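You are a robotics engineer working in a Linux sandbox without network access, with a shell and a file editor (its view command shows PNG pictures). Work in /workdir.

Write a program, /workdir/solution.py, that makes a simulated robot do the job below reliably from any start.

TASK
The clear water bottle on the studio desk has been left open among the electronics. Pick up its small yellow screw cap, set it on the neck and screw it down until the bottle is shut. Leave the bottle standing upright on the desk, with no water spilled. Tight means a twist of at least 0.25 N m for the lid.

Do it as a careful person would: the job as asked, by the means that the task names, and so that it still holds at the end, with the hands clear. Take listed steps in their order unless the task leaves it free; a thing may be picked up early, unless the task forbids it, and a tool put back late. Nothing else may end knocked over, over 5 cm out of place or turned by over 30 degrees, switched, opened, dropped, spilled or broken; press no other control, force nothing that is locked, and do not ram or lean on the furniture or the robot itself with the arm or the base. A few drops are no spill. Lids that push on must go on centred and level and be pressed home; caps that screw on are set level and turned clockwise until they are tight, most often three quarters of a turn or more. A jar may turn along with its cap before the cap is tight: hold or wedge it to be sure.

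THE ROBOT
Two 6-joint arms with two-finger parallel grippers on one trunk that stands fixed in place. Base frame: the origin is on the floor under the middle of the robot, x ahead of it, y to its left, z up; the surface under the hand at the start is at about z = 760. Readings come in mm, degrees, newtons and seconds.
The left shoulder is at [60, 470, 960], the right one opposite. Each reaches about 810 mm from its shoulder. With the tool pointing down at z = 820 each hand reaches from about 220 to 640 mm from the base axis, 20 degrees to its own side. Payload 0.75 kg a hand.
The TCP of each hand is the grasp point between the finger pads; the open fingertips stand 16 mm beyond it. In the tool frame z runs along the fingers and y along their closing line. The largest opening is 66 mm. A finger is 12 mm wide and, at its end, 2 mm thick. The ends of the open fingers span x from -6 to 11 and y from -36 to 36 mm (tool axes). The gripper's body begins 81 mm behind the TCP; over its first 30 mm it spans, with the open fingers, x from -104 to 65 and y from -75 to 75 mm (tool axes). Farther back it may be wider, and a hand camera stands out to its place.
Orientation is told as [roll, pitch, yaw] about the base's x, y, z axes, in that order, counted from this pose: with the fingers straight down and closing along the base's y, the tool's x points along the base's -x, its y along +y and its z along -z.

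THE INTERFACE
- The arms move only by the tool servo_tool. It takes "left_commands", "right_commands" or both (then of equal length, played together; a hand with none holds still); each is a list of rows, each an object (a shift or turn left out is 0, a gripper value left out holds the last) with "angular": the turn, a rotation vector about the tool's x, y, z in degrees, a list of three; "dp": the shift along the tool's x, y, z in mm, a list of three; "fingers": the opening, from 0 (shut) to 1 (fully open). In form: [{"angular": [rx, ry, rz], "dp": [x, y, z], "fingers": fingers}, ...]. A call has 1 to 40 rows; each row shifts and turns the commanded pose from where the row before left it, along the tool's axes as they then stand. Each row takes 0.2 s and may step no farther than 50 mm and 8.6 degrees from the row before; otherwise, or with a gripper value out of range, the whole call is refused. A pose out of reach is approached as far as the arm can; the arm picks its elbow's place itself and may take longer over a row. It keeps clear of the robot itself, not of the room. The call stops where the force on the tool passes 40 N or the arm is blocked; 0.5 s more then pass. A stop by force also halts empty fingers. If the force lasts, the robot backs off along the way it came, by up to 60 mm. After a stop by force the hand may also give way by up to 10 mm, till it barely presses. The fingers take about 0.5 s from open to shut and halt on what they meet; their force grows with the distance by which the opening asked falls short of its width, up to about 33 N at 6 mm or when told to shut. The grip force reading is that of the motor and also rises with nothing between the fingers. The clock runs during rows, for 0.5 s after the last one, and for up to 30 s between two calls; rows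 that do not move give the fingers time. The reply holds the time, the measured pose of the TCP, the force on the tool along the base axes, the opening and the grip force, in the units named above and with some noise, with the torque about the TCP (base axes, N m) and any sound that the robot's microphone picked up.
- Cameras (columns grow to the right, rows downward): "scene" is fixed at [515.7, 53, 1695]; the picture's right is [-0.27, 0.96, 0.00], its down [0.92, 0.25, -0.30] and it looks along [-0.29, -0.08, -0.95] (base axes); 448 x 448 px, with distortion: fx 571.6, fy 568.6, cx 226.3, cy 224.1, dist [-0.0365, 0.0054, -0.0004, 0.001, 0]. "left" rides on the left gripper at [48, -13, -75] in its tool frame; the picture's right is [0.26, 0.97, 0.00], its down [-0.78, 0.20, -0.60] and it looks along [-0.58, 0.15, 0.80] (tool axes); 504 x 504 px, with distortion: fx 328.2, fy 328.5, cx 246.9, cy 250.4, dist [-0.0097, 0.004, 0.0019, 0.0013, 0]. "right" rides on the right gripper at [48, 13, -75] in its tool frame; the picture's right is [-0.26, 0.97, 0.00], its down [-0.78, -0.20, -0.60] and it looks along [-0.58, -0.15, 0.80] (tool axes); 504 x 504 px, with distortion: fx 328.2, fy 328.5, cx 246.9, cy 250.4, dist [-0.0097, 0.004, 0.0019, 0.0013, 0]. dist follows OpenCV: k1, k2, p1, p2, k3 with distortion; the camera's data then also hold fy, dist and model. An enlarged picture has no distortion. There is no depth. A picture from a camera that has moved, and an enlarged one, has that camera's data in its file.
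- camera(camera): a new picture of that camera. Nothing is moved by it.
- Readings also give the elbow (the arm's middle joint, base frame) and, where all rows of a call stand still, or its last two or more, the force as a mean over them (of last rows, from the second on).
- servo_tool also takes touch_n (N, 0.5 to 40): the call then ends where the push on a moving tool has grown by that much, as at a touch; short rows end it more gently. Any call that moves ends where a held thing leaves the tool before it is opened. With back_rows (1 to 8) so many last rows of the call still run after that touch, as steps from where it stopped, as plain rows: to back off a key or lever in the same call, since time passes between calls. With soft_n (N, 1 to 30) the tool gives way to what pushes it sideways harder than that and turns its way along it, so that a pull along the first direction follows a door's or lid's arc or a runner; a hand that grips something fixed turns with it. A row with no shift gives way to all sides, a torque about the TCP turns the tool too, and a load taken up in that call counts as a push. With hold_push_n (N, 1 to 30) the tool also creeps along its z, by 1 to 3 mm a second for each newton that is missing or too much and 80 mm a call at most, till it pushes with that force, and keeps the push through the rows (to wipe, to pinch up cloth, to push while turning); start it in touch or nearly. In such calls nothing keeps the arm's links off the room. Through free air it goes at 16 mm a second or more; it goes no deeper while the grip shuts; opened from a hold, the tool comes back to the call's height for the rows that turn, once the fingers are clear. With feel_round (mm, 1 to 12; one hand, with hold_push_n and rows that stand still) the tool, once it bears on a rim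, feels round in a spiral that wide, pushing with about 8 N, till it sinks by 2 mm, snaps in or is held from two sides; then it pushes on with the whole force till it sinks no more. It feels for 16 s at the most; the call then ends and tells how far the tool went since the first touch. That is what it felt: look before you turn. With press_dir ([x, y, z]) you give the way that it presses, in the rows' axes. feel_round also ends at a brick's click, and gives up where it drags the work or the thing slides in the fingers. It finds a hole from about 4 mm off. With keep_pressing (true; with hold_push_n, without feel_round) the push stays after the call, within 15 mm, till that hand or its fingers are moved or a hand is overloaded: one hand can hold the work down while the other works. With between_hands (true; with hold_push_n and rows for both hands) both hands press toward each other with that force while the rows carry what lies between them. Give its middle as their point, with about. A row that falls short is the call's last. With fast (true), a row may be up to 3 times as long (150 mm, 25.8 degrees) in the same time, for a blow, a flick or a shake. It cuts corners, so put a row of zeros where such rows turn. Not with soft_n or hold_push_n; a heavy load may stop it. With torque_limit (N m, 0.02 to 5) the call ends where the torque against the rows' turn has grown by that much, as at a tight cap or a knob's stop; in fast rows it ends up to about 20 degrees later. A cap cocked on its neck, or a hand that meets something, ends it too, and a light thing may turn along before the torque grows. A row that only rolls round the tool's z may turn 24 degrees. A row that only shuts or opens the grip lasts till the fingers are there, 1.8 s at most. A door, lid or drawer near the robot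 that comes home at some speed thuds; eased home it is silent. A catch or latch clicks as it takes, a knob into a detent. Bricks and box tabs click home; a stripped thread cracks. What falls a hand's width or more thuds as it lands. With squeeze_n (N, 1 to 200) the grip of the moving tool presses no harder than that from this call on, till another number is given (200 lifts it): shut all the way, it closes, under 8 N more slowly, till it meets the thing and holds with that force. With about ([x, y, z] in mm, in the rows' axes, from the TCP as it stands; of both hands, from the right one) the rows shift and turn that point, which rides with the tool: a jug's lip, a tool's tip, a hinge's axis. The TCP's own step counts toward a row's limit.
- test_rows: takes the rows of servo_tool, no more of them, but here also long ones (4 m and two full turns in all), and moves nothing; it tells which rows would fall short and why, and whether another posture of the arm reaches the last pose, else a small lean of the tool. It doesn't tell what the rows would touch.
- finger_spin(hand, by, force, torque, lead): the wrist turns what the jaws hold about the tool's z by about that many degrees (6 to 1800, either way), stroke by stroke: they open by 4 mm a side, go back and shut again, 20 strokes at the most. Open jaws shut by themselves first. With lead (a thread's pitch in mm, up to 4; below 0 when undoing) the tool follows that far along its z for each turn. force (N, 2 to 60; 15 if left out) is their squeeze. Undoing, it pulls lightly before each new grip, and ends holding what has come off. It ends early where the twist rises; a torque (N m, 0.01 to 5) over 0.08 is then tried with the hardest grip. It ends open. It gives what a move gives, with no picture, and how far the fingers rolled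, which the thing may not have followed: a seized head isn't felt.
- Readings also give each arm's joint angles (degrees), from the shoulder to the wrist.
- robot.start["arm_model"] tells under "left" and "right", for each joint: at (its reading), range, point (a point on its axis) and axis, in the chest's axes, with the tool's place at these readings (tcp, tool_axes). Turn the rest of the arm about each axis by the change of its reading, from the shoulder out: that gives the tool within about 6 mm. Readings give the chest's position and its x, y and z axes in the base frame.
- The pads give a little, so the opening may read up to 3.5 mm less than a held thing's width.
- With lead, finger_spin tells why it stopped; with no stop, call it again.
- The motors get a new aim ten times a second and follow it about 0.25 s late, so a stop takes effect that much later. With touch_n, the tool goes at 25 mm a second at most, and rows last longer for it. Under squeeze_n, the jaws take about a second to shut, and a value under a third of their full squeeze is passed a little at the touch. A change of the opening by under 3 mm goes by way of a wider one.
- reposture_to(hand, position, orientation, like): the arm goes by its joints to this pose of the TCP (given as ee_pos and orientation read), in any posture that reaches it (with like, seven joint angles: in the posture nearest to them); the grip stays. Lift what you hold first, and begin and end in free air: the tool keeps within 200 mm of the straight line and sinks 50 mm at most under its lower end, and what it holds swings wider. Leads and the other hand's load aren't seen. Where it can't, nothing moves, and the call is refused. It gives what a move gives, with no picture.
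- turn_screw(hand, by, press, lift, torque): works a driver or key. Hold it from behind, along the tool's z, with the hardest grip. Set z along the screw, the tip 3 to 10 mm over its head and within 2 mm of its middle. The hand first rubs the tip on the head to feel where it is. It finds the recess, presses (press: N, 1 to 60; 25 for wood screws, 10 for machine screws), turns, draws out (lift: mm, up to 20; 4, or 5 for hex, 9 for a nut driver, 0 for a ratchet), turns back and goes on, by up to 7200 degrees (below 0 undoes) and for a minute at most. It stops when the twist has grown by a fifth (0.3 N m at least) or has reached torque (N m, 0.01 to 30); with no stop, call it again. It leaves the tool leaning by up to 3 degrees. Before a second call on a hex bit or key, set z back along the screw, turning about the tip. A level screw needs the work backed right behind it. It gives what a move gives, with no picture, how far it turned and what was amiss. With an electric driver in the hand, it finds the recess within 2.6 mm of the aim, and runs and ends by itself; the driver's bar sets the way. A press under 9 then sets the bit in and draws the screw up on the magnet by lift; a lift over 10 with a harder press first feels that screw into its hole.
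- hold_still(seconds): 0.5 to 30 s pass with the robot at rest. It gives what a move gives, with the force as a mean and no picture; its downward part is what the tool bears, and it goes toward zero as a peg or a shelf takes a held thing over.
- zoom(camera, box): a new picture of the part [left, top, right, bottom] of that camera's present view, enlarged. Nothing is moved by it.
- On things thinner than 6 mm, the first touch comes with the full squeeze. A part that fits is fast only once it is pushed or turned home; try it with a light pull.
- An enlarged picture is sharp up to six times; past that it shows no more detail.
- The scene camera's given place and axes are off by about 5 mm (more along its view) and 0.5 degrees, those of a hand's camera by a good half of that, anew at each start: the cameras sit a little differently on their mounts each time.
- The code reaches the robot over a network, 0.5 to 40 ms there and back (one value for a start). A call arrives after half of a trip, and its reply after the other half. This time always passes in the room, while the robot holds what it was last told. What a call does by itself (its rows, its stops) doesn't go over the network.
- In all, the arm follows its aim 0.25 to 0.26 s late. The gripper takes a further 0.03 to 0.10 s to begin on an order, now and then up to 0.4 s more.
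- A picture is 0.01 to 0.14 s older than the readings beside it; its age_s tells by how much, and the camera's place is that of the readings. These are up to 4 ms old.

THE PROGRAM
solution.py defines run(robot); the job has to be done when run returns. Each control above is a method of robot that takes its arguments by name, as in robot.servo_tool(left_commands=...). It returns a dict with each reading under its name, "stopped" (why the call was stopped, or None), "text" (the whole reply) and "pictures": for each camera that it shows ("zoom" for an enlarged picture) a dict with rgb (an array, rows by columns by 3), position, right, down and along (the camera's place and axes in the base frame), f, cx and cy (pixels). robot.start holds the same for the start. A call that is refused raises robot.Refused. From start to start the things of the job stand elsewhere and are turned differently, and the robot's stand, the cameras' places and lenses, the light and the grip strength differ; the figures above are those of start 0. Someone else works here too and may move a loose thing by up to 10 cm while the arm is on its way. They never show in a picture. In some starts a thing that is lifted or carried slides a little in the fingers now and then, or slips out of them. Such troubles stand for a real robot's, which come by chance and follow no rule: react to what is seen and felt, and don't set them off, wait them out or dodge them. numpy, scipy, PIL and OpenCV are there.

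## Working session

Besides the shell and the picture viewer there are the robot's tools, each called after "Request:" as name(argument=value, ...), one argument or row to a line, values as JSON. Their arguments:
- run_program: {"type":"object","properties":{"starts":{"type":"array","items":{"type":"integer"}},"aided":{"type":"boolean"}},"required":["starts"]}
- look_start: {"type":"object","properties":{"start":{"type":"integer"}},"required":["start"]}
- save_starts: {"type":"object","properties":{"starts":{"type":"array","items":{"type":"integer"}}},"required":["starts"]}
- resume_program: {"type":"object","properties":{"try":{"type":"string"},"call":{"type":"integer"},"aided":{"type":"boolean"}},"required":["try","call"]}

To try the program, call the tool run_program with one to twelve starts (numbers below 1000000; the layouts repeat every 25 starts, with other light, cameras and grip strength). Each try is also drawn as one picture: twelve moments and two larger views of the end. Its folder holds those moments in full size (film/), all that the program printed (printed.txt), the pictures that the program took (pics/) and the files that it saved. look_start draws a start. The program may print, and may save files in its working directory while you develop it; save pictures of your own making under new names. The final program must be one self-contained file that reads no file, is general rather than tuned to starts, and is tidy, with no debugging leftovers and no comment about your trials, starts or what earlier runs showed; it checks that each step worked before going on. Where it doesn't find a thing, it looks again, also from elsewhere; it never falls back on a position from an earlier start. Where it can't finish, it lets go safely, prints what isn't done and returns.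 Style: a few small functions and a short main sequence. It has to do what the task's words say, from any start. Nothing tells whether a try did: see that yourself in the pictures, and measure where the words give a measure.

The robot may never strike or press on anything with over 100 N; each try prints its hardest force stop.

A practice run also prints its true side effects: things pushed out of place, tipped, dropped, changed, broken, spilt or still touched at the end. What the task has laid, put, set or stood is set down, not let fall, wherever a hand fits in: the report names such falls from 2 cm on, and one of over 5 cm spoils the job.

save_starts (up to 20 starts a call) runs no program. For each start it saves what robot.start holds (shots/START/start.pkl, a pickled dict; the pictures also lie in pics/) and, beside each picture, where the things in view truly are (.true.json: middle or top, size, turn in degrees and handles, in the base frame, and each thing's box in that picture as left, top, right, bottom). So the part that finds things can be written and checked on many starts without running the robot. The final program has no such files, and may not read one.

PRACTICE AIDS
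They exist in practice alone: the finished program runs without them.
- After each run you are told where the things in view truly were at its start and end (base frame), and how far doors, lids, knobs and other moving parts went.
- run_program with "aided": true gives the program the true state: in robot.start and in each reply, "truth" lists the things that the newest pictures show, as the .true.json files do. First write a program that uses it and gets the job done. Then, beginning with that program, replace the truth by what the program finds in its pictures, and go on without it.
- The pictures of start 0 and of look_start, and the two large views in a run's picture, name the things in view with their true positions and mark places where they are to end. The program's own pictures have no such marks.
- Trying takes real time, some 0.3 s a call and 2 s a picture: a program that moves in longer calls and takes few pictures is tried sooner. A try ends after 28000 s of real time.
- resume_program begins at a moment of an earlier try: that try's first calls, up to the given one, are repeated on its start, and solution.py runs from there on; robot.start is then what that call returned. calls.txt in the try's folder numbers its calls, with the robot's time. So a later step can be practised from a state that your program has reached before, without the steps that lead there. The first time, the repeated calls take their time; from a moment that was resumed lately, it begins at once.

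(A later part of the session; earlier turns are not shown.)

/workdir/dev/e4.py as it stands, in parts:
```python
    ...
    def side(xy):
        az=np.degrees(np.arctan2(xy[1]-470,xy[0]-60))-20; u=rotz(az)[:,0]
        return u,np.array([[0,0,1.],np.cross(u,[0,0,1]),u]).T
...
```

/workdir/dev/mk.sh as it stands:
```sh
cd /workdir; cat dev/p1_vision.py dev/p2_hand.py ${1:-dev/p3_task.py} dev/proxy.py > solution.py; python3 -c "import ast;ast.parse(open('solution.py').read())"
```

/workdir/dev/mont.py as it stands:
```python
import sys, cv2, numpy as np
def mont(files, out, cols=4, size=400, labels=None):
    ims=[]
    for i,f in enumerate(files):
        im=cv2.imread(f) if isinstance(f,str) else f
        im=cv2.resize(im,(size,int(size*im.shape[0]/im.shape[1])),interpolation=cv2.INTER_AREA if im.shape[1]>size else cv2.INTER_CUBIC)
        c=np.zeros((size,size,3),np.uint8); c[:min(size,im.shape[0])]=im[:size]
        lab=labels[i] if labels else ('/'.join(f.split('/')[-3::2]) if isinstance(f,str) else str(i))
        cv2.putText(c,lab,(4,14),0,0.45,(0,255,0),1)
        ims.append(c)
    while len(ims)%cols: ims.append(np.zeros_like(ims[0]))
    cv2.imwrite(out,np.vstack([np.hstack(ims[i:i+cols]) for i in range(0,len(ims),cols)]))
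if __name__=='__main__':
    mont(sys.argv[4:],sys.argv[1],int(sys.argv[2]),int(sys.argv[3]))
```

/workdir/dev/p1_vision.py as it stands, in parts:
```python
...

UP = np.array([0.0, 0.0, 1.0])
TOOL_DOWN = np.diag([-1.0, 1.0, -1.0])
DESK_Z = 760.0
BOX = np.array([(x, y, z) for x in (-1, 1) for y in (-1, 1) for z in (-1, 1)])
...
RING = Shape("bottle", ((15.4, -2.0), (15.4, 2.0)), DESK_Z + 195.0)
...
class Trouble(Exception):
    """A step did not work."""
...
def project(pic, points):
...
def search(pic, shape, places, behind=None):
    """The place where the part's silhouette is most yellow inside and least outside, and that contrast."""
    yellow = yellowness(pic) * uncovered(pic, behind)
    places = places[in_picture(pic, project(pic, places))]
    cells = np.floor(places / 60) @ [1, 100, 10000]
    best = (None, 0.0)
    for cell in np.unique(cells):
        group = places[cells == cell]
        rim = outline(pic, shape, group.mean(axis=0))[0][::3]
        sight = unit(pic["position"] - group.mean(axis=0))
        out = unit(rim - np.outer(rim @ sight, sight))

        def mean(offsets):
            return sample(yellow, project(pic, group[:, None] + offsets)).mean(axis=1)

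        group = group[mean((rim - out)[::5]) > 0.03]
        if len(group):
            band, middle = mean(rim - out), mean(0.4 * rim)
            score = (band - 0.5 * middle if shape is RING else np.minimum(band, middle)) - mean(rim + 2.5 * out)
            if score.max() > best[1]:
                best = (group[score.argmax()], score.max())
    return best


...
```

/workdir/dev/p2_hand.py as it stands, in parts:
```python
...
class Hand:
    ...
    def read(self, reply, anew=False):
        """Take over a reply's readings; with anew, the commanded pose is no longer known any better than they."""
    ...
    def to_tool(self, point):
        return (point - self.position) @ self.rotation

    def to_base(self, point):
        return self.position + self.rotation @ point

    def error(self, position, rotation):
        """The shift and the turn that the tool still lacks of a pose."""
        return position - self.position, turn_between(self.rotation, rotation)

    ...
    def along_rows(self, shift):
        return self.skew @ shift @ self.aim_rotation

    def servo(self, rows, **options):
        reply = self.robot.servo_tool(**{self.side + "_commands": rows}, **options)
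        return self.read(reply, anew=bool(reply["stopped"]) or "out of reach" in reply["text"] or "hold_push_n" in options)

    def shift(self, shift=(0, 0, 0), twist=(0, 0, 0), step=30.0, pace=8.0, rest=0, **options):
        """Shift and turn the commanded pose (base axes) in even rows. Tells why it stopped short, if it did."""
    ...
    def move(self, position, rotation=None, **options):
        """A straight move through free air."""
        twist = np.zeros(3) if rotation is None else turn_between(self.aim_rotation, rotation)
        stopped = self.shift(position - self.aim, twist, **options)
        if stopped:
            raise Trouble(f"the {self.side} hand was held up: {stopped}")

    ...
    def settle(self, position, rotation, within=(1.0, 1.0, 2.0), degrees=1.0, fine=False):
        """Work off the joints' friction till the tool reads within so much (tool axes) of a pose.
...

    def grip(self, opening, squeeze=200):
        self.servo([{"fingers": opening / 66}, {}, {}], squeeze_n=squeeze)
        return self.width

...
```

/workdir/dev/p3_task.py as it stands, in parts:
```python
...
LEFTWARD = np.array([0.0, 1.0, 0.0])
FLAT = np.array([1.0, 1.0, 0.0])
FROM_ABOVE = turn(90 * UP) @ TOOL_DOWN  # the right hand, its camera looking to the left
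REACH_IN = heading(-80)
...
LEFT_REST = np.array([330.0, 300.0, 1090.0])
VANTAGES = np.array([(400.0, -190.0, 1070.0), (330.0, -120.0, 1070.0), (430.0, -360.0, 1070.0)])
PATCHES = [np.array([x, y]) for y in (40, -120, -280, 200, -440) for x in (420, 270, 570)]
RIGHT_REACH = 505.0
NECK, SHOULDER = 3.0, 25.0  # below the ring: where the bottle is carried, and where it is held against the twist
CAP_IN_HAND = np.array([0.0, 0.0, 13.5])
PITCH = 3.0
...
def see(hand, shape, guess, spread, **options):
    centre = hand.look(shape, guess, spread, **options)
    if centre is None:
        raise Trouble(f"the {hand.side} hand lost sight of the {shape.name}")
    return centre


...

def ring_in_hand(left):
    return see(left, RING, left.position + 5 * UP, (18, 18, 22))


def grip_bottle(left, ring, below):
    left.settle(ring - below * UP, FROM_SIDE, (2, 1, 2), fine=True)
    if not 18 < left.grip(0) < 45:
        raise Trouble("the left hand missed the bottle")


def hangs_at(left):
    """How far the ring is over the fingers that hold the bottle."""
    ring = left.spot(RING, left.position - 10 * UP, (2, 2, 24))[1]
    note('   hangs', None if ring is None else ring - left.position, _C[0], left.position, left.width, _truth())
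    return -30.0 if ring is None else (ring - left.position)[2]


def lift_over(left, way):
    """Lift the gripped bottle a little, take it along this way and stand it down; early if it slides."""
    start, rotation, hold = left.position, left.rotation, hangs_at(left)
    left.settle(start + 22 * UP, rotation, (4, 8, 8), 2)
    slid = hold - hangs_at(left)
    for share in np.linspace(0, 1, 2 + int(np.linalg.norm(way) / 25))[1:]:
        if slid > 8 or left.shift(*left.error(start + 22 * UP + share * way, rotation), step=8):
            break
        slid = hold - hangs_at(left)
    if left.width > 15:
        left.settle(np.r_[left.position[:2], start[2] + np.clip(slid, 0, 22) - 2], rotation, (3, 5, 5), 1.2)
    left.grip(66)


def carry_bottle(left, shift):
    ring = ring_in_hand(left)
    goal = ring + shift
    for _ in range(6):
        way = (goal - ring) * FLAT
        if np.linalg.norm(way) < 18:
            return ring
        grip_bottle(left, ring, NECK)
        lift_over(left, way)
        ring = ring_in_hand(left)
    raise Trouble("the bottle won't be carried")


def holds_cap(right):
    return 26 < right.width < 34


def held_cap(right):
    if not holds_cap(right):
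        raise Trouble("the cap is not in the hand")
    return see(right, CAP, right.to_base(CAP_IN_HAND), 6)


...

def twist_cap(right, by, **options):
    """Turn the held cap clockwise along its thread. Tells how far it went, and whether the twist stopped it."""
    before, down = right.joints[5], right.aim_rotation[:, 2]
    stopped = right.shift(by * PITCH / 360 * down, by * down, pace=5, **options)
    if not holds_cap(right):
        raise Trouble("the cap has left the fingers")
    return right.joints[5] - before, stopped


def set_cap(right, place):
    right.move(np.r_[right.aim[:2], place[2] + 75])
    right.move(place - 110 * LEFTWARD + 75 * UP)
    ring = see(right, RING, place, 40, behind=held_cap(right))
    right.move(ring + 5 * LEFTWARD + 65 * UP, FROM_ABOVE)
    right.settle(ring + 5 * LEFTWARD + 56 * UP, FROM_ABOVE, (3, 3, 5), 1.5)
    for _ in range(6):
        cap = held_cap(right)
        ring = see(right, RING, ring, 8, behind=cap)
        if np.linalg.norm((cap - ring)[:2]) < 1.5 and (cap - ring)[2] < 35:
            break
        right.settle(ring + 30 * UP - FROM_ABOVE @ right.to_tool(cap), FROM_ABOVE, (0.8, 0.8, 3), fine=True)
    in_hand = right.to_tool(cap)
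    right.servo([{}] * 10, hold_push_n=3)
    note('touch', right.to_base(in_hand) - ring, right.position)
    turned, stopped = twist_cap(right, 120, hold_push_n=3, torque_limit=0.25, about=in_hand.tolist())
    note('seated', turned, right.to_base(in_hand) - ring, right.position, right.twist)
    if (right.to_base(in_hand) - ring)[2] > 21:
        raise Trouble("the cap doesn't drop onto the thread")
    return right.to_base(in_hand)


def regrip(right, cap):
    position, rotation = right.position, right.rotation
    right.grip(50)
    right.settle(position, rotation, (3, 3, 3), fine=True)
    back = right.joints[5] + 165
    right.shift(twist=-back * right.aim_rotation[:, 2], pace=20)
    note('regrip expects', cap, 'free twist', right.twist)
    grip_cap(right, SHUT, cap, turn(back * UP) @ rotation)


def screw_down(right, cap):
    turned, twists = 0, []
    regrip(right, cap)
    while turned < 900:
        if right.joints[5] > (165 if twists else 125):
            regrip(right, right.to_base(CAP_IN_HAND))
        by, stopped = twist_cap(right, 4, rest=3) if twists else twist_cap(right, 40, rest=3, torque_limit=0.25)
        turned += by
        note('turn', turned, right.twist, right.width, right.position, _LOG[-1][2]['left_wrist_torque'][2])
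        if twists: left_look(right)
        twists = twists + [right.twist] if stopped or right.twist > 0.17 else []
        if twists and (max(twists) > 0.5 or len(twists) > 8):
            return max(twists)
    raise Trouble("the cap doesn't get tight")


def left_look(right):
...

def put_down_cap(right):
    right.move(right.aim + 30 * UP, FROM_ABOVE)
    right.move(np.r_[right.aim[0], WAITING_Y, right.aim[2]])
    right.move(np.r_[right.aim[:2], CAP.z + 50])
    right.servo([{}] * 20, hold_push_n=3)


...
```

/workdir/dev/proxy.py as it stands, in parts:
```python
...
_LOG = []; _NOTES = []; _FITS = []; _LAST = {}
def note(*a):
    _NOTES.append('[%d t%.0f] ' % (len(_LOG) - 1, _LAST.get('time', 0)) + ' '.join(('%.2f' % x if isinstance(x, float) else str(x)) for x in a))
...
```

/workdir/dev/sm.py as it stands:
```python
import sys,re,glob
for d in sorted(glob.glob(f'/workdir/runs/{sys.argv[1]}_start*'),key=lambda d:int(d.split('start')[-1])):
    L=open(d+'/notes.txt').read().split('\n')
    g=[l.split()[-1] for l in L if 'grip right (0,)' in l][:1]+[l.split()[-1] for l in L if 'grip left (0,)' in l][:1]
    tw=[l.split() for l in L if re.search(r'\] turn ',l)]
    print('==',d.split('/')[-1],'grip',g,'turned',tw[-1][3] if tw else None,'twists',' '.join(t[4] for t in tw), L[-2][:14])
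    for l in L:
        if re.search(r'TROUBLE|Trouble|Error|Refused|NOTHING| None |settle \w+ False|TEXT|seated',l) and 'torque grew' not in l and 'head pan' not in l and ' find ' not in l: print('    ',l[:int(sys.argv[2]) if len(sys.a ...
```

```bash
cd /workdir; python3 - <<'E'
import pickle,sys
sys.path.insert(0,'dev')
from p1_vision import *
from mont import mont
L=pickle.load(open('runs/015_start12/calls.pkl','rb'))
ims=[];lab=[]
for i,(n,k,r) in enumerate(L[:190]):
    if i>135 and n=='zoom':
        p=r['pictures']['zoom']; px=project(p,np.array([412,-317,766.]))
        if np.all((px>-30)&(px<p['rgb'].shape[0]+30)):
            im=p['rgb'][:,:,::-1].copy(); cv2.circle(im,tuple(int(v) for v in px),40,(255,0,0),1); ims.append(im); lab.append('%d %s'%(i,k['box']))
print(lab)
mont(ims[:8],'dev/m.png',4,250,lab)
E
```

```text
['180 [130, 1, 383, 254]', '181 [277, 0, 504, 227]', '182 [0, 36, 257, 293]', '187 [26, 0, 371, 346]', '188 [246, 0, 504, 258]']
```

View /workdir/dev/m.png

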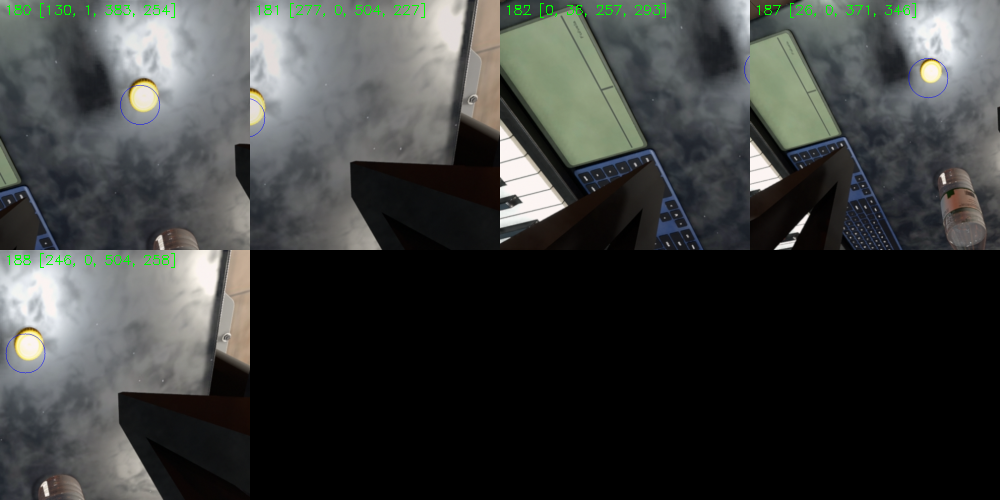

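```bash
cd /workdir; grep -h "free twist" runs/015_start*/notes.txt | awk '{print $NF}' | tr '\n' ' '; python3 - <<'E'
p='/workdir/dev/p1_vision.py'; s=open(p).read()
old="""            band, middle = mean(rim - out), mean(0.4 * rim)
            score = (band - 0.5 * middle if shape is RING else np.minimum(band, middle)) - mean(rim + 2.5 * out)
"""
new="""            band, middle = mean(rim - out), mean(0.4 * rim)  # a ring is hollow; glare may whiten a cap's middle
            score = (band - 0.5 * middle if shape is RING else 0.75 * band + 0.25 * middle) - mean(rim + 2.5 * out)
"""
assert old in s; s=s.replace(old,new)
s=s.replace('UP = np.array([0.0, 0.0, 1.0])\n','UP = np.array([0.0, 0.0, 1.0])\nFLAT = np.array([1.0, 1.0, 0.0])\n')
open(p,'w').write(s)

p='/workdir/dev/p2_hand.py'; s=open(p).read()
s=s.replace('''    def grip(self''','''    def lower(self, position, rotation, within):
        """Let the tool down over a place till it bears lightly on something, steering it on the way."""
        still = 0
        for _ in range(12):
            height, (shift, twist) = self.position[2], self.error(position, rotation)
            if still >= 3 and np.linalg.norm(shift * FLAT) < within:
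                return
            self.shift(shift * FLAT, twist, rest=2, hold_push_n=3, press_dir=self.along_rows(-UP).tolist())
            still = still + 1 if height - self.position[2] < 1 else 0
            note('   lower', self.side[0], *self.error(position, rotation), self.position[2], _LOG[-1][2][self.side + '_force'][2])

    def grip(self''')
open(p,'w').write(s)

p='/workdir/dev/p3_task.py'; s=open(p).read()
def rep(a,b,new):
    global s
    i=s.index(a); j=s.index(b,i); s=s[:i]+new+s[j:]
s=s.replace("FLAT = np.array([1.0, 1.0, 0.0])\n","").replace("NECK, SHOULDER = 3.0","NECK, SHOULDER = 1.0")
s=s.replace("(430.0, -360.0, 1070.0)])","(430.0, -360.0, 1070.0), (350.0, -500.0, 1070.0)])")
rep('def ring_in_hand','def grip_bottle','''def ring_in_hand(left):
    return see(left, RING, np.r_[left.position[:2], RING.z], (30, 30, 14))


''')
rep('    slid = hold - hangs_at(left)\n    for share','def carry_bottle','''    for share in np.linspace(0, 1, 2 + int(np.linalg.norm(way) / 25))[1:]:
        if hold - hangs_at(left) > 8 or left.shift(*left.error(start + 22 * UP + share * way, rotation), step=8):
            break
    if left.width > 15 and hold - hangs_at(left) < 14:  # else it is down already
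        left.lower(left.position, rotation, 8)
    left.grip(66)


''')
rep('def twist_cap','def regrip','''def twist_cap(right, by, **options):
    """Turn the held cap clockwise along its thread. Tells how far it went, and whether the twist stopped it."""
    before, down = right.joints[5], right.aim_rotation[:, 2]
    stopped = right.shift(by * PITCH / 360 * down, by * down, pace=5, **options)
    return right.joints[5] - before, stopped


def lower_cap(right, ring):
    """Line the held cap up with the neck by eye and let it down. Gives its place in the hand."""
    right.move(ring + 5 * LEFTWARD + 65 * UP, FROM_ABOVE)
    right.settle(ring + 5 * LEFTWARD + 56 * UP, FROM_ABOVE, (3, 3, 5), 1.5)
    cap = held_cap(right)
    ring, in_hand = see(right, RING, ring, 10, behind=cap) + MISAIM, right.to_tool(cap)
    right.lower(ring - FROM_ABOVE @ in_hand, FROM_ABOVE, 1.0)
    note('touch', right.to_base(in_hand) - ring, right.position)
    return in_hand


MISAIM = np.zeros(3)


def set_cap(right, place):
    right.move(np.r_[right.aim[:2], place[2] + 75])
    right.move(place - 110 * LEFTWARD + 75 * UP)
    ring = see(right, RING, place, 40, behind=held_cap(right))
    for attempt in range(4):
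        in_hand = lower_cap(right, ring)
        if attempt:
            right.servo([{}] * 5, hold_push_n=5, feel_round=5)
            note('felt', right.to_base(in_hand) - ring, right.position)
        twist_cap(right, 120, hold_push_n=3, torque_limit=0.25, about=in_hand.tolist())
        cap = right.to_base(in_hand)
        right.servo([{}] * 15, hold_push_n=3, press_dir=right.along_rows(UP).tolist())
        note('seated', cap - ring, 'pulled', right.to_base(in_hand) - cap, _LOG[-1][2]['right_force'], _LOG[-1][2]['left_ee_pos'], _LOG[-2][2]['left_ee_pos'])
        if (right.to_base(in_hand) - cap)[2] < 6:
            return cap
    raise Trouble("the cap doesn't take the thread")


''')
rep('def screw_down','def put_down_cap','''def screw_down(right, cap):
    turned, twists = 0, []
    regrip(right, cap)
    while turned < 900:
        if right.joints[5] > (165 if twists else 125) or not holds_cap(right):
            regrip(right, cap)
        by, stopped = twist_cap(right, 4, rest=3) if twists else twist_cap(right, 40, rest=3, torque_limit=0.25)
        turned += by
        note('turn', turned, right.twist, right.width, right.position, _LOG[-1][2]['left_wrist_torque'][2])
        twists = twists + [right.twist] if stopped or right.twist > 0.17 else []
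        if twists and (max(twists) > 0.45 or len(twists) > 8):
            return max(twists)
    raise Trouble("the cap doesn't get tight")


''')
s=s.replace("    right.servo([{}] * 20, hold_push_n=3)\n","    right.lower(right.position, FROM_ABOVE, 8)\n")
open(p,'w').write(s)
E
sh dev/mk.sh
```

```text
-0.00 -0.01 0.00 0.05 -0.01 -0.03 
```

Request:
run_program(
  starts=[5,12,15,17],
  aided=true,
)

```text
start 5: the program ran to its end; ended at 203 s after 197 calls; force stops 0; side effects: none; picture: runs/016_start5/film.png
truly, at the start (base frame, mm): water bottle middle [415.0, -27.0, 866.0], turned 80.0 degrees; lid middle [340.0, -70.0, 766.0], turned -90.0 degrees; keypad full-stop key middle [588.0, -169.0, 767.0], slid to -0.0 (shut 0.0, open 1.0); keypad zero key middle [588.0, -142.0, 767.0], slid to -0.0 (shut 0.0, open 1.0); keypad enter key middle [588.0, -187.0, 767.0], slid to -0.0 (shut 0.0, open 1.0); right arrow key middle [587.0, -110.0, 767.0], slid to -0.0 (shut 0.0, open 1.0); down arrow key middle [587.0, -92.0, 767.0], slid to -0.0 (shut 0.0, open 1.0); left arrow key middle [587.0, -74.0, 767.0], slid to -0.0 (shut 0.0, open 1.0); keypad two key middle [606.0, -151.0, 767.0], slid to -0.0 (shut 0.0, open 1.0); keypad three key middle [606.0, -169.0, 767.0], slid to -0.0 (shut 0.0, open 1.0); keypad one key middle [606.0, -133.0, 767.0], slid to -0.0 (shut 0.0, open 1.0); keypad tab key middle [606.0, -187.0, 767.0], slid to -0.0 (shut 0.0, open 1.0); second control key middle [586.0, -46.0, 767.0], slid to -0.0 (shut 0.0, open 1.0); up arrow key middle [605.0, -92.0, 767.0], slid to -0.0 (shut 0.0, open 1.0); menu key middle [586.0, -21.0, 767.0], slid to -0.0 (shut 0.0, open 1.0); space bar middle [585.0, 76.0, 767.0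], slid to -0.0 (shut 0.0, open 1.0)
truly, at the end (base frame, mm): water bottle middle [408.0, -111.0, 866.0], turned 67.0 degrees; lid middle [408.0, -111.0, 970.0], turned -2.0 degrees; keypad enter key middle [588.0, -187.0, 767.0], slid to -0.0 (shut 0.0, open 1.0); keypad full-stop key middle [588.0, -169.0, 767.0], slid to -0.0 (shut 0.0, open 1.0); keypad zero key middle [588.0, -142.0, 767.0], slid to -0.0 (shut 0.0, open 1.0); keypad tab key middle [606.0, -187.0, 767.0], slid to -0.0 (shut 0.0, open 1.0); keypad three key middle [606.0, -169.0, 767.0], slid to -0.0 (shut 0.0, open 1.0); second alt key middle [586.0, 1.0, 767.0], slid to -0.0 (shut 0.0, open 1.0); keypad two key middle [606.0, -151.0, 767.0], slid to -0.0 (shut 0.0, open 1.0); menu key middle [586.0, -21.0, 767.0], slid to -0.0 (shut 0.0, open 1.0); right arrow key middle [587.0, -110.0, 767.0], slid to -0.0 (shut 0.0, open 1.0); space bar middle [585.0, 76.0, 767.0], slid to -0.0 (shut 0.0, open 1.0); keypad equals key middle [625.0, -187.0, 768.0], slid to -0.0 (shut 0.0, open 1.0); keypad one key middle [606.0, -133.0, 767.0], slid to -0.0 (shut 0.0, open 1.0); second control key middle [586.0, -46.0, 767.0], slid to -0.0 (shut 0.0, open 1.0); keypad six key middle [624.0, -169.0, 768.0], slid to -0.0 (shut 0.0, open 1.0)
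truly, parts that move: keypad full-stop key slides from 0 (shut) to 1 (open) mm: -0 at the start, -0 to -0 on the way, -0 at the end; keypad zero key slides from 0 (shut) to 1 (open) mm: -0 at the start, -0 to -0 on the way, -0 at the end; keypad enter key slides from 0 (shut) to 1 (open) mm: -0 at the start, -0 to -0 on the way, -0 at the end; right arrow key slides from 0 (shut) to 1 (open) mm: -0 at the start, -0 to -0 on the way, -0 at the end; down arrow key slides from 0 (shut) to 1 (open) mm: -0 at the start, -0 to -0 on the way, -0 at the end; left arrow key slides from 0 (shut) to 1 (open) mm: -0 at the start, -0 to -0 on the way, -0 at the end; keypad two key slides from 0 (shut) to 1 (open) mm: -0 at the start, -0 to -0 on the way, -0 at the end; keypad three key slides from 0 (shut) to 1 (open) mm: -0 at the start, -0 to -0 on the way, -0 at the end

start 12: the program ran to its end; ended at 184 s after 184 calls; force stops 0; side effects: none; picture: runs/016_start12/film.png
truly, at the start (base frame, mm): water bottle middle [399.0, 15.0, 866.0], turned -159.0 degrees; lid middle [340.0, -120.0, 766.0], turned -90.0 degrees; alt key middle [583.0, 101.0, 767.0], slid to -0.0 (shut 0.0, open 1.0); fn key middle [583.0, 124.0, 767.0], slid to -0.0 (shut 0.0, open 1.0); space bar middle [585.0, 26.0, 767.0], slid to -0.0 (shut 0.0, open 1.0); control key middle [583.0, 149.0, 767.0], slid to -0.0 (shut 0.0, open 1.0); letter c key middle [602.0, 77.0, 767.0], slid to -0.0 (shut 0.0, open 1.0); letter x key middle [602.0, 95.0, 767.0], slid to -0.0 (shut 0.0, open 1.0); letter v key middle [602.0, 59.0, 767.0], slid to -0.0 (shut 0.0, open 1.0); letter z key middle [601.0, 113.0, 767.0], slid to -0.0 (shut 0.0, open 1.0); letter b key middle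 [603.0, 40.0, 767.0], slid to -0.0 (shut 0.0, open 1.0); letter n key middle [603.0, 22.0, 767.0], slid to -0.0 (shut 0.0, open 1.0)
truly, at the end (base frame, mm): water bottle middle [397.0, -114.0, 866.0], turned -155.0 degrees; lid middle [397.0, -114.0, 970.0], turned 7.0 degrees; keypad full-stop key middle [588.0, -219.0, 767.0], slid to -0.0 (shut 0.0, open 1.0); keypad enter key middle [588.0, -237.0, 767.0], slid to -0.0 (shut 0.0, open 1.0); keypad zero key middle [588.0, -192.0, 767.0], slid to -0.0 (shut 0.0, open 1.0); right arrow key middle [587.0, -160.0, 767.0], slid to -0.0 (shut 0.0, open 1.0); space bar middle [585.0, 26.0, 767.0], slid to -0.0 (shut 0.0, open 1.0); keypad three key middle [606.0, -219.0, 767.0], slid to -0.0 (shut 0.0, open 1.0); down arrow key middle [587.0, -142.0, 767.0], slid to -0.0 (shut 0.0, open 1.0); keypad tab key middle [606.0, -237.0, 767.0], slid to -0.0 (shut 0.0, open 1.0); keypad two key middle [606.0, -201.0, 767.0], slid to -0.0 (shut 0.0, open 1.0); keypad one key middle [606.0, -183.0, 767.0], slid to -0.0 (shut 0.0, open 1.0); second alt key middle [586.0, -49.0, 767.0], slid to -0.0 (shut 0.0, open 1.0); left arrow key middle [587.0, -124.0, 767.0], slid to -0.0 (shut 0.0, open 1.0); alt key middle [583.0, 101.0, 767.0], slid to -0.0 (shut 0.0, open 1.0); letter n key middle [603.0, 22.0, 767.0], slid to -0.0 (shut 0.0, open 1.0)
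truly, parts that move: alt key slides from 0 (shut) to 1 (open) mm: -0 at the start, -0 to -0 on the way, -0 at the end; fn key slides from 0 (shut) to 1 (open) mm: -0 at the start, -0 to -0 on the way, -0 at the end; space bar slides from 0 (shut) to 1 (open) mm: -0 at the start, -0 to -0 on the way, -0 at the end; control key slides from 0 (shut) to 1 (open) mm: -0 at the start, -0 to -0 on the way, -0 at the end; letter c key slides from 0 (shut) to 1 (open) mm: -0 at the start, -0 to -0 on the way, -0 at the end; letter x key slides from 0 (shut) to 1 (open) mm: -0 at the start, -0 to -0 on the way, -0 at the end; letter v key slides from 0 (shut) to 1 (open) mm: -0 at the start, -0 to -0 on the way, -0 at the end; letter z key slides from 0 (shut) to 1 (open) mm: -0 at the start, -0 to -0 on the way, -0 at the end

start 15: the program ran to its end; ended at 151 s after 141 calls; force stops 0; side effects: none; picture: runs/016_start15/film.png
truly, at the start (base frame, mm): water bottle middle [369.0, 10.0, 866.0], turned 172.0 degrees; lid middle [390.0, -120.0, 766.0], turned -90.0 degrees
truly, at the end (base frame, mm): water bottle middle [393.0, -104.0, 866.0], turned 173.0 degrees; lid middle [393.0, -104.0, 970.0], turned -4.0 degrees; keypad full-stop key middle [638.0, -219.0, 767.0], slid to -0.0 (shut 0.0, open 1.0); keypad zero key middle [638.0, -192.0, 767.0], slid to -0.0 (shut 0.0, open 1.0); keypad enter key middle [638.0, -237.0, 767.0], slid to -0.0 (shut 0.0, open 1.0); right arrow key middle [637.0, -160.0, 767.0], slid to -0.0 (shut 0.0, open 1.0); down arrow key middle [637.0, -142.0, 767.0], slid to -0.0 (shut 0.0, open 1.0); left arrow key middle [637.0, -124.0, 767.0], slid to -0.0 (shut 0.0, open 1.0); keypad three key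 middle [656.0, -219.0, 767.0], slid to -0.0 (shut 0.0, open 1.0); keypad two key middle [656.0, -201.0, 767.0], slid to -0.0 (shut 0.0, open 1.0); keypad tab key middle [656.0, -237.0, 767.0], slid to -0.0 (shut 0.0, open 1.0); keypad one key middle [656.0, -183.0, 767.0], slid to -0.0 (shut 0.0, open 1.0); second control key middle [636.0, -96.0, 767.0], slid to -0.0 (shut 0.0, open 1.0); up arrow key middle [655.0, -142.0, 767.0], slid to -0.0 (shut 0.0, open 1.0); keypad five key middle [674.0, -201.0, 768.0], slid to -0.0 (shut 0.0, open 1.0); space bar middle [635.0, 26.0, 767.0], slid to -0.0 (shut 0.0, open 1.0)
truly, parts that move: right arrow key slides from 0 (shut) to 1 (open) mm: -0 at the start, -0 to -0 on the way, -0 at the end; down arrow key slides from 0 (shut) to 1 (open) mm: -0 at the start, -0 to -0 on the way, -0 at the end; keypad zero key slides from 0 (shut) to 1 (open) mm: -0 at the start, -0 to -0 on the way, -0 at the end; left arrow key slides from 0 (shut) to 1 (open) mm: -0 at the start, -0 to -0 on the way, -0 at the end; keypad full-stop key slides from 0 (shut) to 1 (open) mm: -0 at the start, -0 to -0 on the way, -0 at the end; second control key slides from 0 (shut) to 1 (open) mm: -0 at the start, -0 to -0 on the way, -0 at the end; keypad enter key slides from 0 (shut) to 1 (open) mm: -0 at the start, -0 to -0 on the way, -0 at the end; menu key slides from 0 (shut) to 1 (open) mm: -0 at the start, -0 to -0 on the way, -0 at the end

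start 17: the program ran to its end; ended at 126 s after 117 calls; force stops 0; side effects: none; picture: runs/016_start17/film.png
truly, at the start (base frame, mm): water bottle middle [350.0, 82.0, 866.0], turned -34.0 degrees; lid middle [440.0, -120.0, 766.0], turned -90.0 degrees
truly, at the end (base frame, mm): water bottle middle [415.0, -123.0, 866.0], turned -36.0 degrees; lid middle [415.0, -123.0, 970.0], turned 2.0 degrees; keypad enter key middle [688.0, -238.0, 767.0], slid to -0.0 (shut 0.0, open 1.0); keypad full-stop key middle [688.0, -219.0, 767.0], slid to -0.0 (shut 0.0, open 1.0); space bar middle [685.0, 26.0, 767.0], slid to -0.0 (shut 0.0, open 1.0); keypad zero key middle [688.0, -192.0, 767.0], slid to -0.0 (shut 0.0, open 1.0); right arrow key middle [687.0, -160.0, 767.0], slid to -0.0 (shut 0.0, open 1.0); down arrow key middle [687.0, -142.0, 767.0], slid to -0.0 (shut 0.0, open 1.0); alt key middle [683.0, 101.0, 767.0], slid to -0.0 (shut 0.0, open 1.0); keypad tab key middle [706.0, -237.0, 767.0], slid to -0.0 (shut 0.0, open 1.0); keypad three key middle [706.0, -219.0, 767.0], slid to -0.0 (shut 0.0, open 1.0); letter m key middle [703.0, 4.0, 767.0], slid to -0.0 (shut 0.0, open 1.0); keypad two key middle [706.0, -201.0, 767.0], slid to -0.0 (shut 0.0, open 1.0); letter b key middle [703.0, 40.0, 767.0], slid to -0.0 (shut 0.0, open 1.0); second control key middle [686.0, -97.0, 767.0], slid to -0.0 (shut 0.0, open 1.0); left arrow key middle [687.0, -124.0, 767.0], slid to -0.0 (shut 0.0, open 1.0)
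truly, parts that move: keypad zero key slides from 0 (shut) to 1 (open) mm: -0 at the start, -0 to -0 on the way, -0 at the end; right arrow key slides from 0 (shut) to 1 (open) mm: -0 at the start, -0 to -0 on the way, -0 at the end; keypad full-stop key slides from 0 (shut) to 1 (open) mm: -0 at the start, -0 to -0 on the way, -0 at the end; down arrow key slides from 0 (shut) to 1 (open) mm: -0 at the start, -0 to -0 on the way, -0 at the end; keypad enter key slides from 0 (shut) to 1 (open) mm: -0 at the start, -0 to -0 on the way, -0 at the end; left arrow key slides from 0 (shut) to 1 (open) mm: -0 at the start, -0 to -0 on the way, -0 at the end; second control key slides from 0 (shut) to 1 (open) mm: -0 at the start, -0 to -0 on the way, -0 at the end; keypad one key slides from 0 (shut) to 1 (open) mm: -0 at the start, -0 to -0 on the way, -0 at the end
```

```bash
cd /workdir; python3 dev/sm.py 016 170; grep -E "lower|ring_in|touch|hangs" runs/016_start5/notes.txt | cut -c1-135 | sed 's/ l(.*//' | awk 'NR>6 && NR<60'
```

```text
== 016_start5 grip ['32.40', '33.00'] turned 153.70 twists 0.06 0.01 0.07 -0.20 0.32 0.39 0.48 [197 t203]   r
     [118 t106]    hangs None 0.01 [ 413.7  -83.8 1007.1] 0.10 w(419 -77 866 t0 y76 f760) l(408 -320 796 t2 y-90 f789)
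     [165 t160] seated [ 2.1 -4.6 15.8] pulled [-1.1 -0.4  0.3] [-10.4, -9.3, -11.3] [413.8, -106.6, 932.1] [415.1, -105.8, 931.2]
== 016_start12 grip ['32.90', '33.10'] turned 144.60 twists 0.07 0.11 0.07 -0.16 0.43 0.55 [184 t184]   r
     [162 t151] seated [ 0.9 -2.8 17.3] pulled [-2.1 -0.2  0.6] [-17.9, -20.6, -15.1] [417.0, -96.7, 938.9] [418.8, -95.3, 938.1]
== 016_start15 grip ['25.10', '24.70'] turned 157.30 twists 0.11 0.12 0.07 -0.23 0.55 [141 t151]   r
     [121 t120] seated [-0.   0.1 16.6] pulled [-0.8 -0.5  0.4] [-7.4, -7.9, -5.6] [380.5, -106.0, 932.6] [382.0, -105.2, 932.4]
== 016_start17 grip ['27.30', '27.50'] turned 147.90 twists 0.12 0.10 0.12 -0.27 0.38 0.43 0.46 [117 t126]   r
     [94 t92] seated [ 2.8 -3.9 15.9] pulled [-2.1 -0.4  0.7] [-15.1, -16.7, -12.9] [426.4, -107.5, 950.0] [428.4, -106.1, 949.4]
[38 t34]    hangs [ 0.  -2.  -1.5] 0.53 [414.1  63.7 980.4] 22.20 w(416 60 889 t1 y82 f781)
[40 t35]    hangs [ 0.  -2.   0.6] 0.51 [415.6  86.  980.1] 22.20 w(418 82 888 t2 y81 f781)
[42 t37]    hangs [ 0.  -2.  -1.5] 0.52 [414.  109.  981.3] 22.20 w(416 106 889 t1 y81 f782)
[43 t38]    lower l [ 0.6 -0.7 -1.6] [0.4 0.9 0.1] 982.90 -4.40
[44 t39]    lower l [ 0.  -1.2 -1. ] [ 0.5  0.7 -0.2] 982.30 -0.80
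[45 t40]    lower l [ 0.5 -0.6  3.5] [ 0.1  0.4 -0.1] 977.80 2.30
[46 t41]    lower l [ 0.4 -0.4 11.7] [-0.2 -0.6 -0.1] 969.60 1.50
[47 t42]    lower l [ 0.9 -0.3 20.3] [ 0.1 -0.1  0. ] 961.00 2.30
[48 t44]    lower l [-0.5  1.  20.5] [ 0.8 -0.   0.1] 960.80 7.30
[49 t45]    lower l [-0.2  1.2 20.5] [0.8 0.1 0.2] 960.80 2.60
[50 t46]    lower l [-0.5  1.3 20.6] [0.5 0.1 0.1] 960.70 8.70
[52 t48]   ring_in_hand l b [414.8 104.9 958.9] tool [-2.   0.1  2.7] c 0.74 sh [87, 87, 87] | w(416 103 866 t0 y79 f760)
[74 t70]   ring_in_hand l b [414.6 105.6 959. ] tool [-1.9  0.2  2. ] c 0.75 sh [92, 92, 92] | w(416 103 866 t0 y79 f760)
[81 t76]    hangs [0.  0.  0.6] 0.52 [414.3 105.7 958.7] 24.20 w(416 103 867 t0 y79 f760)
[84 t78]    hangs [0.  0.  0.6] 0.52 [415.4 105.7 979.6] 24.10 w(417 103 888 t0 y79 f781)
[86 t79]    hangs [ 0.  -2.   0.6] 0.47 [413.1  84.5 990.6] 24.10 w(417 80 899 t2 y78 f791)
[88 t80]    hangs [ 0.  -2.  -3.5] 0.46 [414.   60.6 985.5] 22.20 w(418 57 892 t3 y74 f784)
[90 t82]    hangs [ 0.   0.  -1.5] 0.47 [414.7  34.9 980. ] 22.20 w(417 32 887 t2 y74 f779)
[92 t83]    hangs [ 0.   0.  -1.5] 0.51 [412.9  13.4 978.6] 22.20 w(416 11 886 t2 y74 f778)
[94 t85]    hangs [ 0.   0.  -1.5] 0.51 [414.2 -12.2 980.2] 22.50 w(416 -15 888 t2 y74 f780)
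[96 t86]    hangs [ 0.   0.  -1.5] 0.52 [414.6 -32.8 979.3] 22.50 w(417 -35 887 t2 y74 f779)
[98 t87]    hangs [ 0.   0.  -7.6] 0.50 [414.2 -59.6 980.4] 22.50 w(415 -63 883 t2 y74 f775)
[99 t87]    hangs [ 0.   0.  -7.6] 0.49 [414.2 -59.6 980.4] 22.50 w(415 -63 883 t2 y74 f774)
[100 t88]    lower l [-1.1  0.6  7.8] [-0.1 -0.3 -0.4] 972.60 1.70
[101 t90]    lower l [ 0.8  0.8 15.2] [0.1 0.2 0.2] 965.20 3.10
[102 t91]    lower l [-0.1  0.3 15.2] [0.8 0.1 0.1] 965.20 6.10
[103 t92]    lower l [ 0.1  0.6 15.2] [0.7 0.1 0.2] 965.20 3.20
[104 t93]    lower l [-0.5  1.  15.2] [0.6 0.1 0.1] 965.20 4.80
[106 t95]   ring_in_hand l b [414.8 -65.6 957.3] tool [-8.1  0.5  4.5] c 0.67 sh [92, 92, 92] | w(415 -68 866 t0 y73 f760)
[112 t101]    hangs [0.  0.  0.6] 0.52 [414.8 -66.2 958.5] 23.50 w(415 -68 867 t0 y74 f760)
[116 t104]    hangs [ 0.  -2.  -1.5] 0.45 [414.9 -66.5 978.8] 23.20 w(416 -70 887 t1 y74 f779)
[118 t106]    hangs None 0.01 [ 413.7  -83.8 1007.1] 0.10 w(419 -77 866 t0 y76 f760)
[120 t108]   ring_in_hand l b [418.2 -75.2 957.6] tool [-49.7  -4.2 -11.1] c 0.65 sh [91, 91, 91] | w(419 -77 866 t0 y76 f760)
[124 t112]    hangs [ 0.  -2.  -1.5] 0.49 [418.  -74.8 955.5] 23.80 w(419 -77 867 t0 y76 f760)
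[128 t116]    hangs [0.  0.  0.6] 0.49 [418.6 -75.9 976.1] 23.70 w(420 -80 887 t2 y76 f779)
[130 t117]    hangs [ 0.  -2.   0.6] 0.48 [413.9 -88.6 995.1] 23.70 w(418 -97 907 t4 y76 f797)
[132 t118]    hangs [0.  0.  0.6] 0.48 [ 413.8 -101.6  990.9] 23.70 w(418 -109 903 t4 y76 f793)
[133 t119]    lower l [-1.3  0.7  7. ] [-0.   0.1 -0.4] 983.90 1.60
[134 t120]    lower l [-0.8  1.4 12.1] [-0.   0.2 -0.2] 978.80 1.60
[135 t121]    lower l [ 2.4  1.9 18.2] [0.3 0.  0.8] 972.70 2.00
[136 t122]    lower l [-0.2 -0.5 26.4] [ 0.1  0.2 -0.3] 964.50 2.30
[137 t124]    lower l [ 1.1 -0.4 34.8] [-0.3 -0.4  0.3] 956.10 3.00
[138 t125]    lower l [-1.2 -0.3 34.9] [ 0.9 -0.4 -0.4] 956.00 5.20
[139 t126]    lower l [ 0.9  0.7 35.1] [0.6 0.1 0.2] 955.80 2.40
[140 t127]    lower l [ 0.7  1.1 35.1] [0.3 0.1 0.3] 955.80 7.30
[142 t129]   ring_in_hand l b [ 415.2 -107.4  956.7] tool [ 1.4 -1.   5. ] c 0.64 sh [89, 89, 89] | w(416 -110 866 t0 y76 f760)
[156 t142]   lower_cap r b [ 414.9 -108.7  956.6] tool [ 8.9 -0.4 55.3] c 0.59 sh [83, 83, 83] | w(415 -110 867 t0 y76 f760)
[157 t144]    lower r [  1.5  -2.1 -23.4] [ 0.9 -0.6  0. ] 997.80 13.50
[158 t146]    lower r [  1.5  -1.6 -23.6] [-0.2 -0.1 -0.4] 998.00 13.10
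[159 t147]    lower r [ -0.7   0.7 -23.4] [-0.2 -0.1 -0. ] 997.80 5.80
[160 t148]    lower r [  0.1   0.3 -17.2] [-0.1 -0.3 -0. ] 991.60 11.80
[161 t149]    lower r [  0.3   0.3 -17.1] [ 0.1 -0.1  0.1] 991.50 13.40
[162 t150]    lower r [  0.4   0.3 -17.1] [0.  0.1 0.1] 991.50 1.50
```

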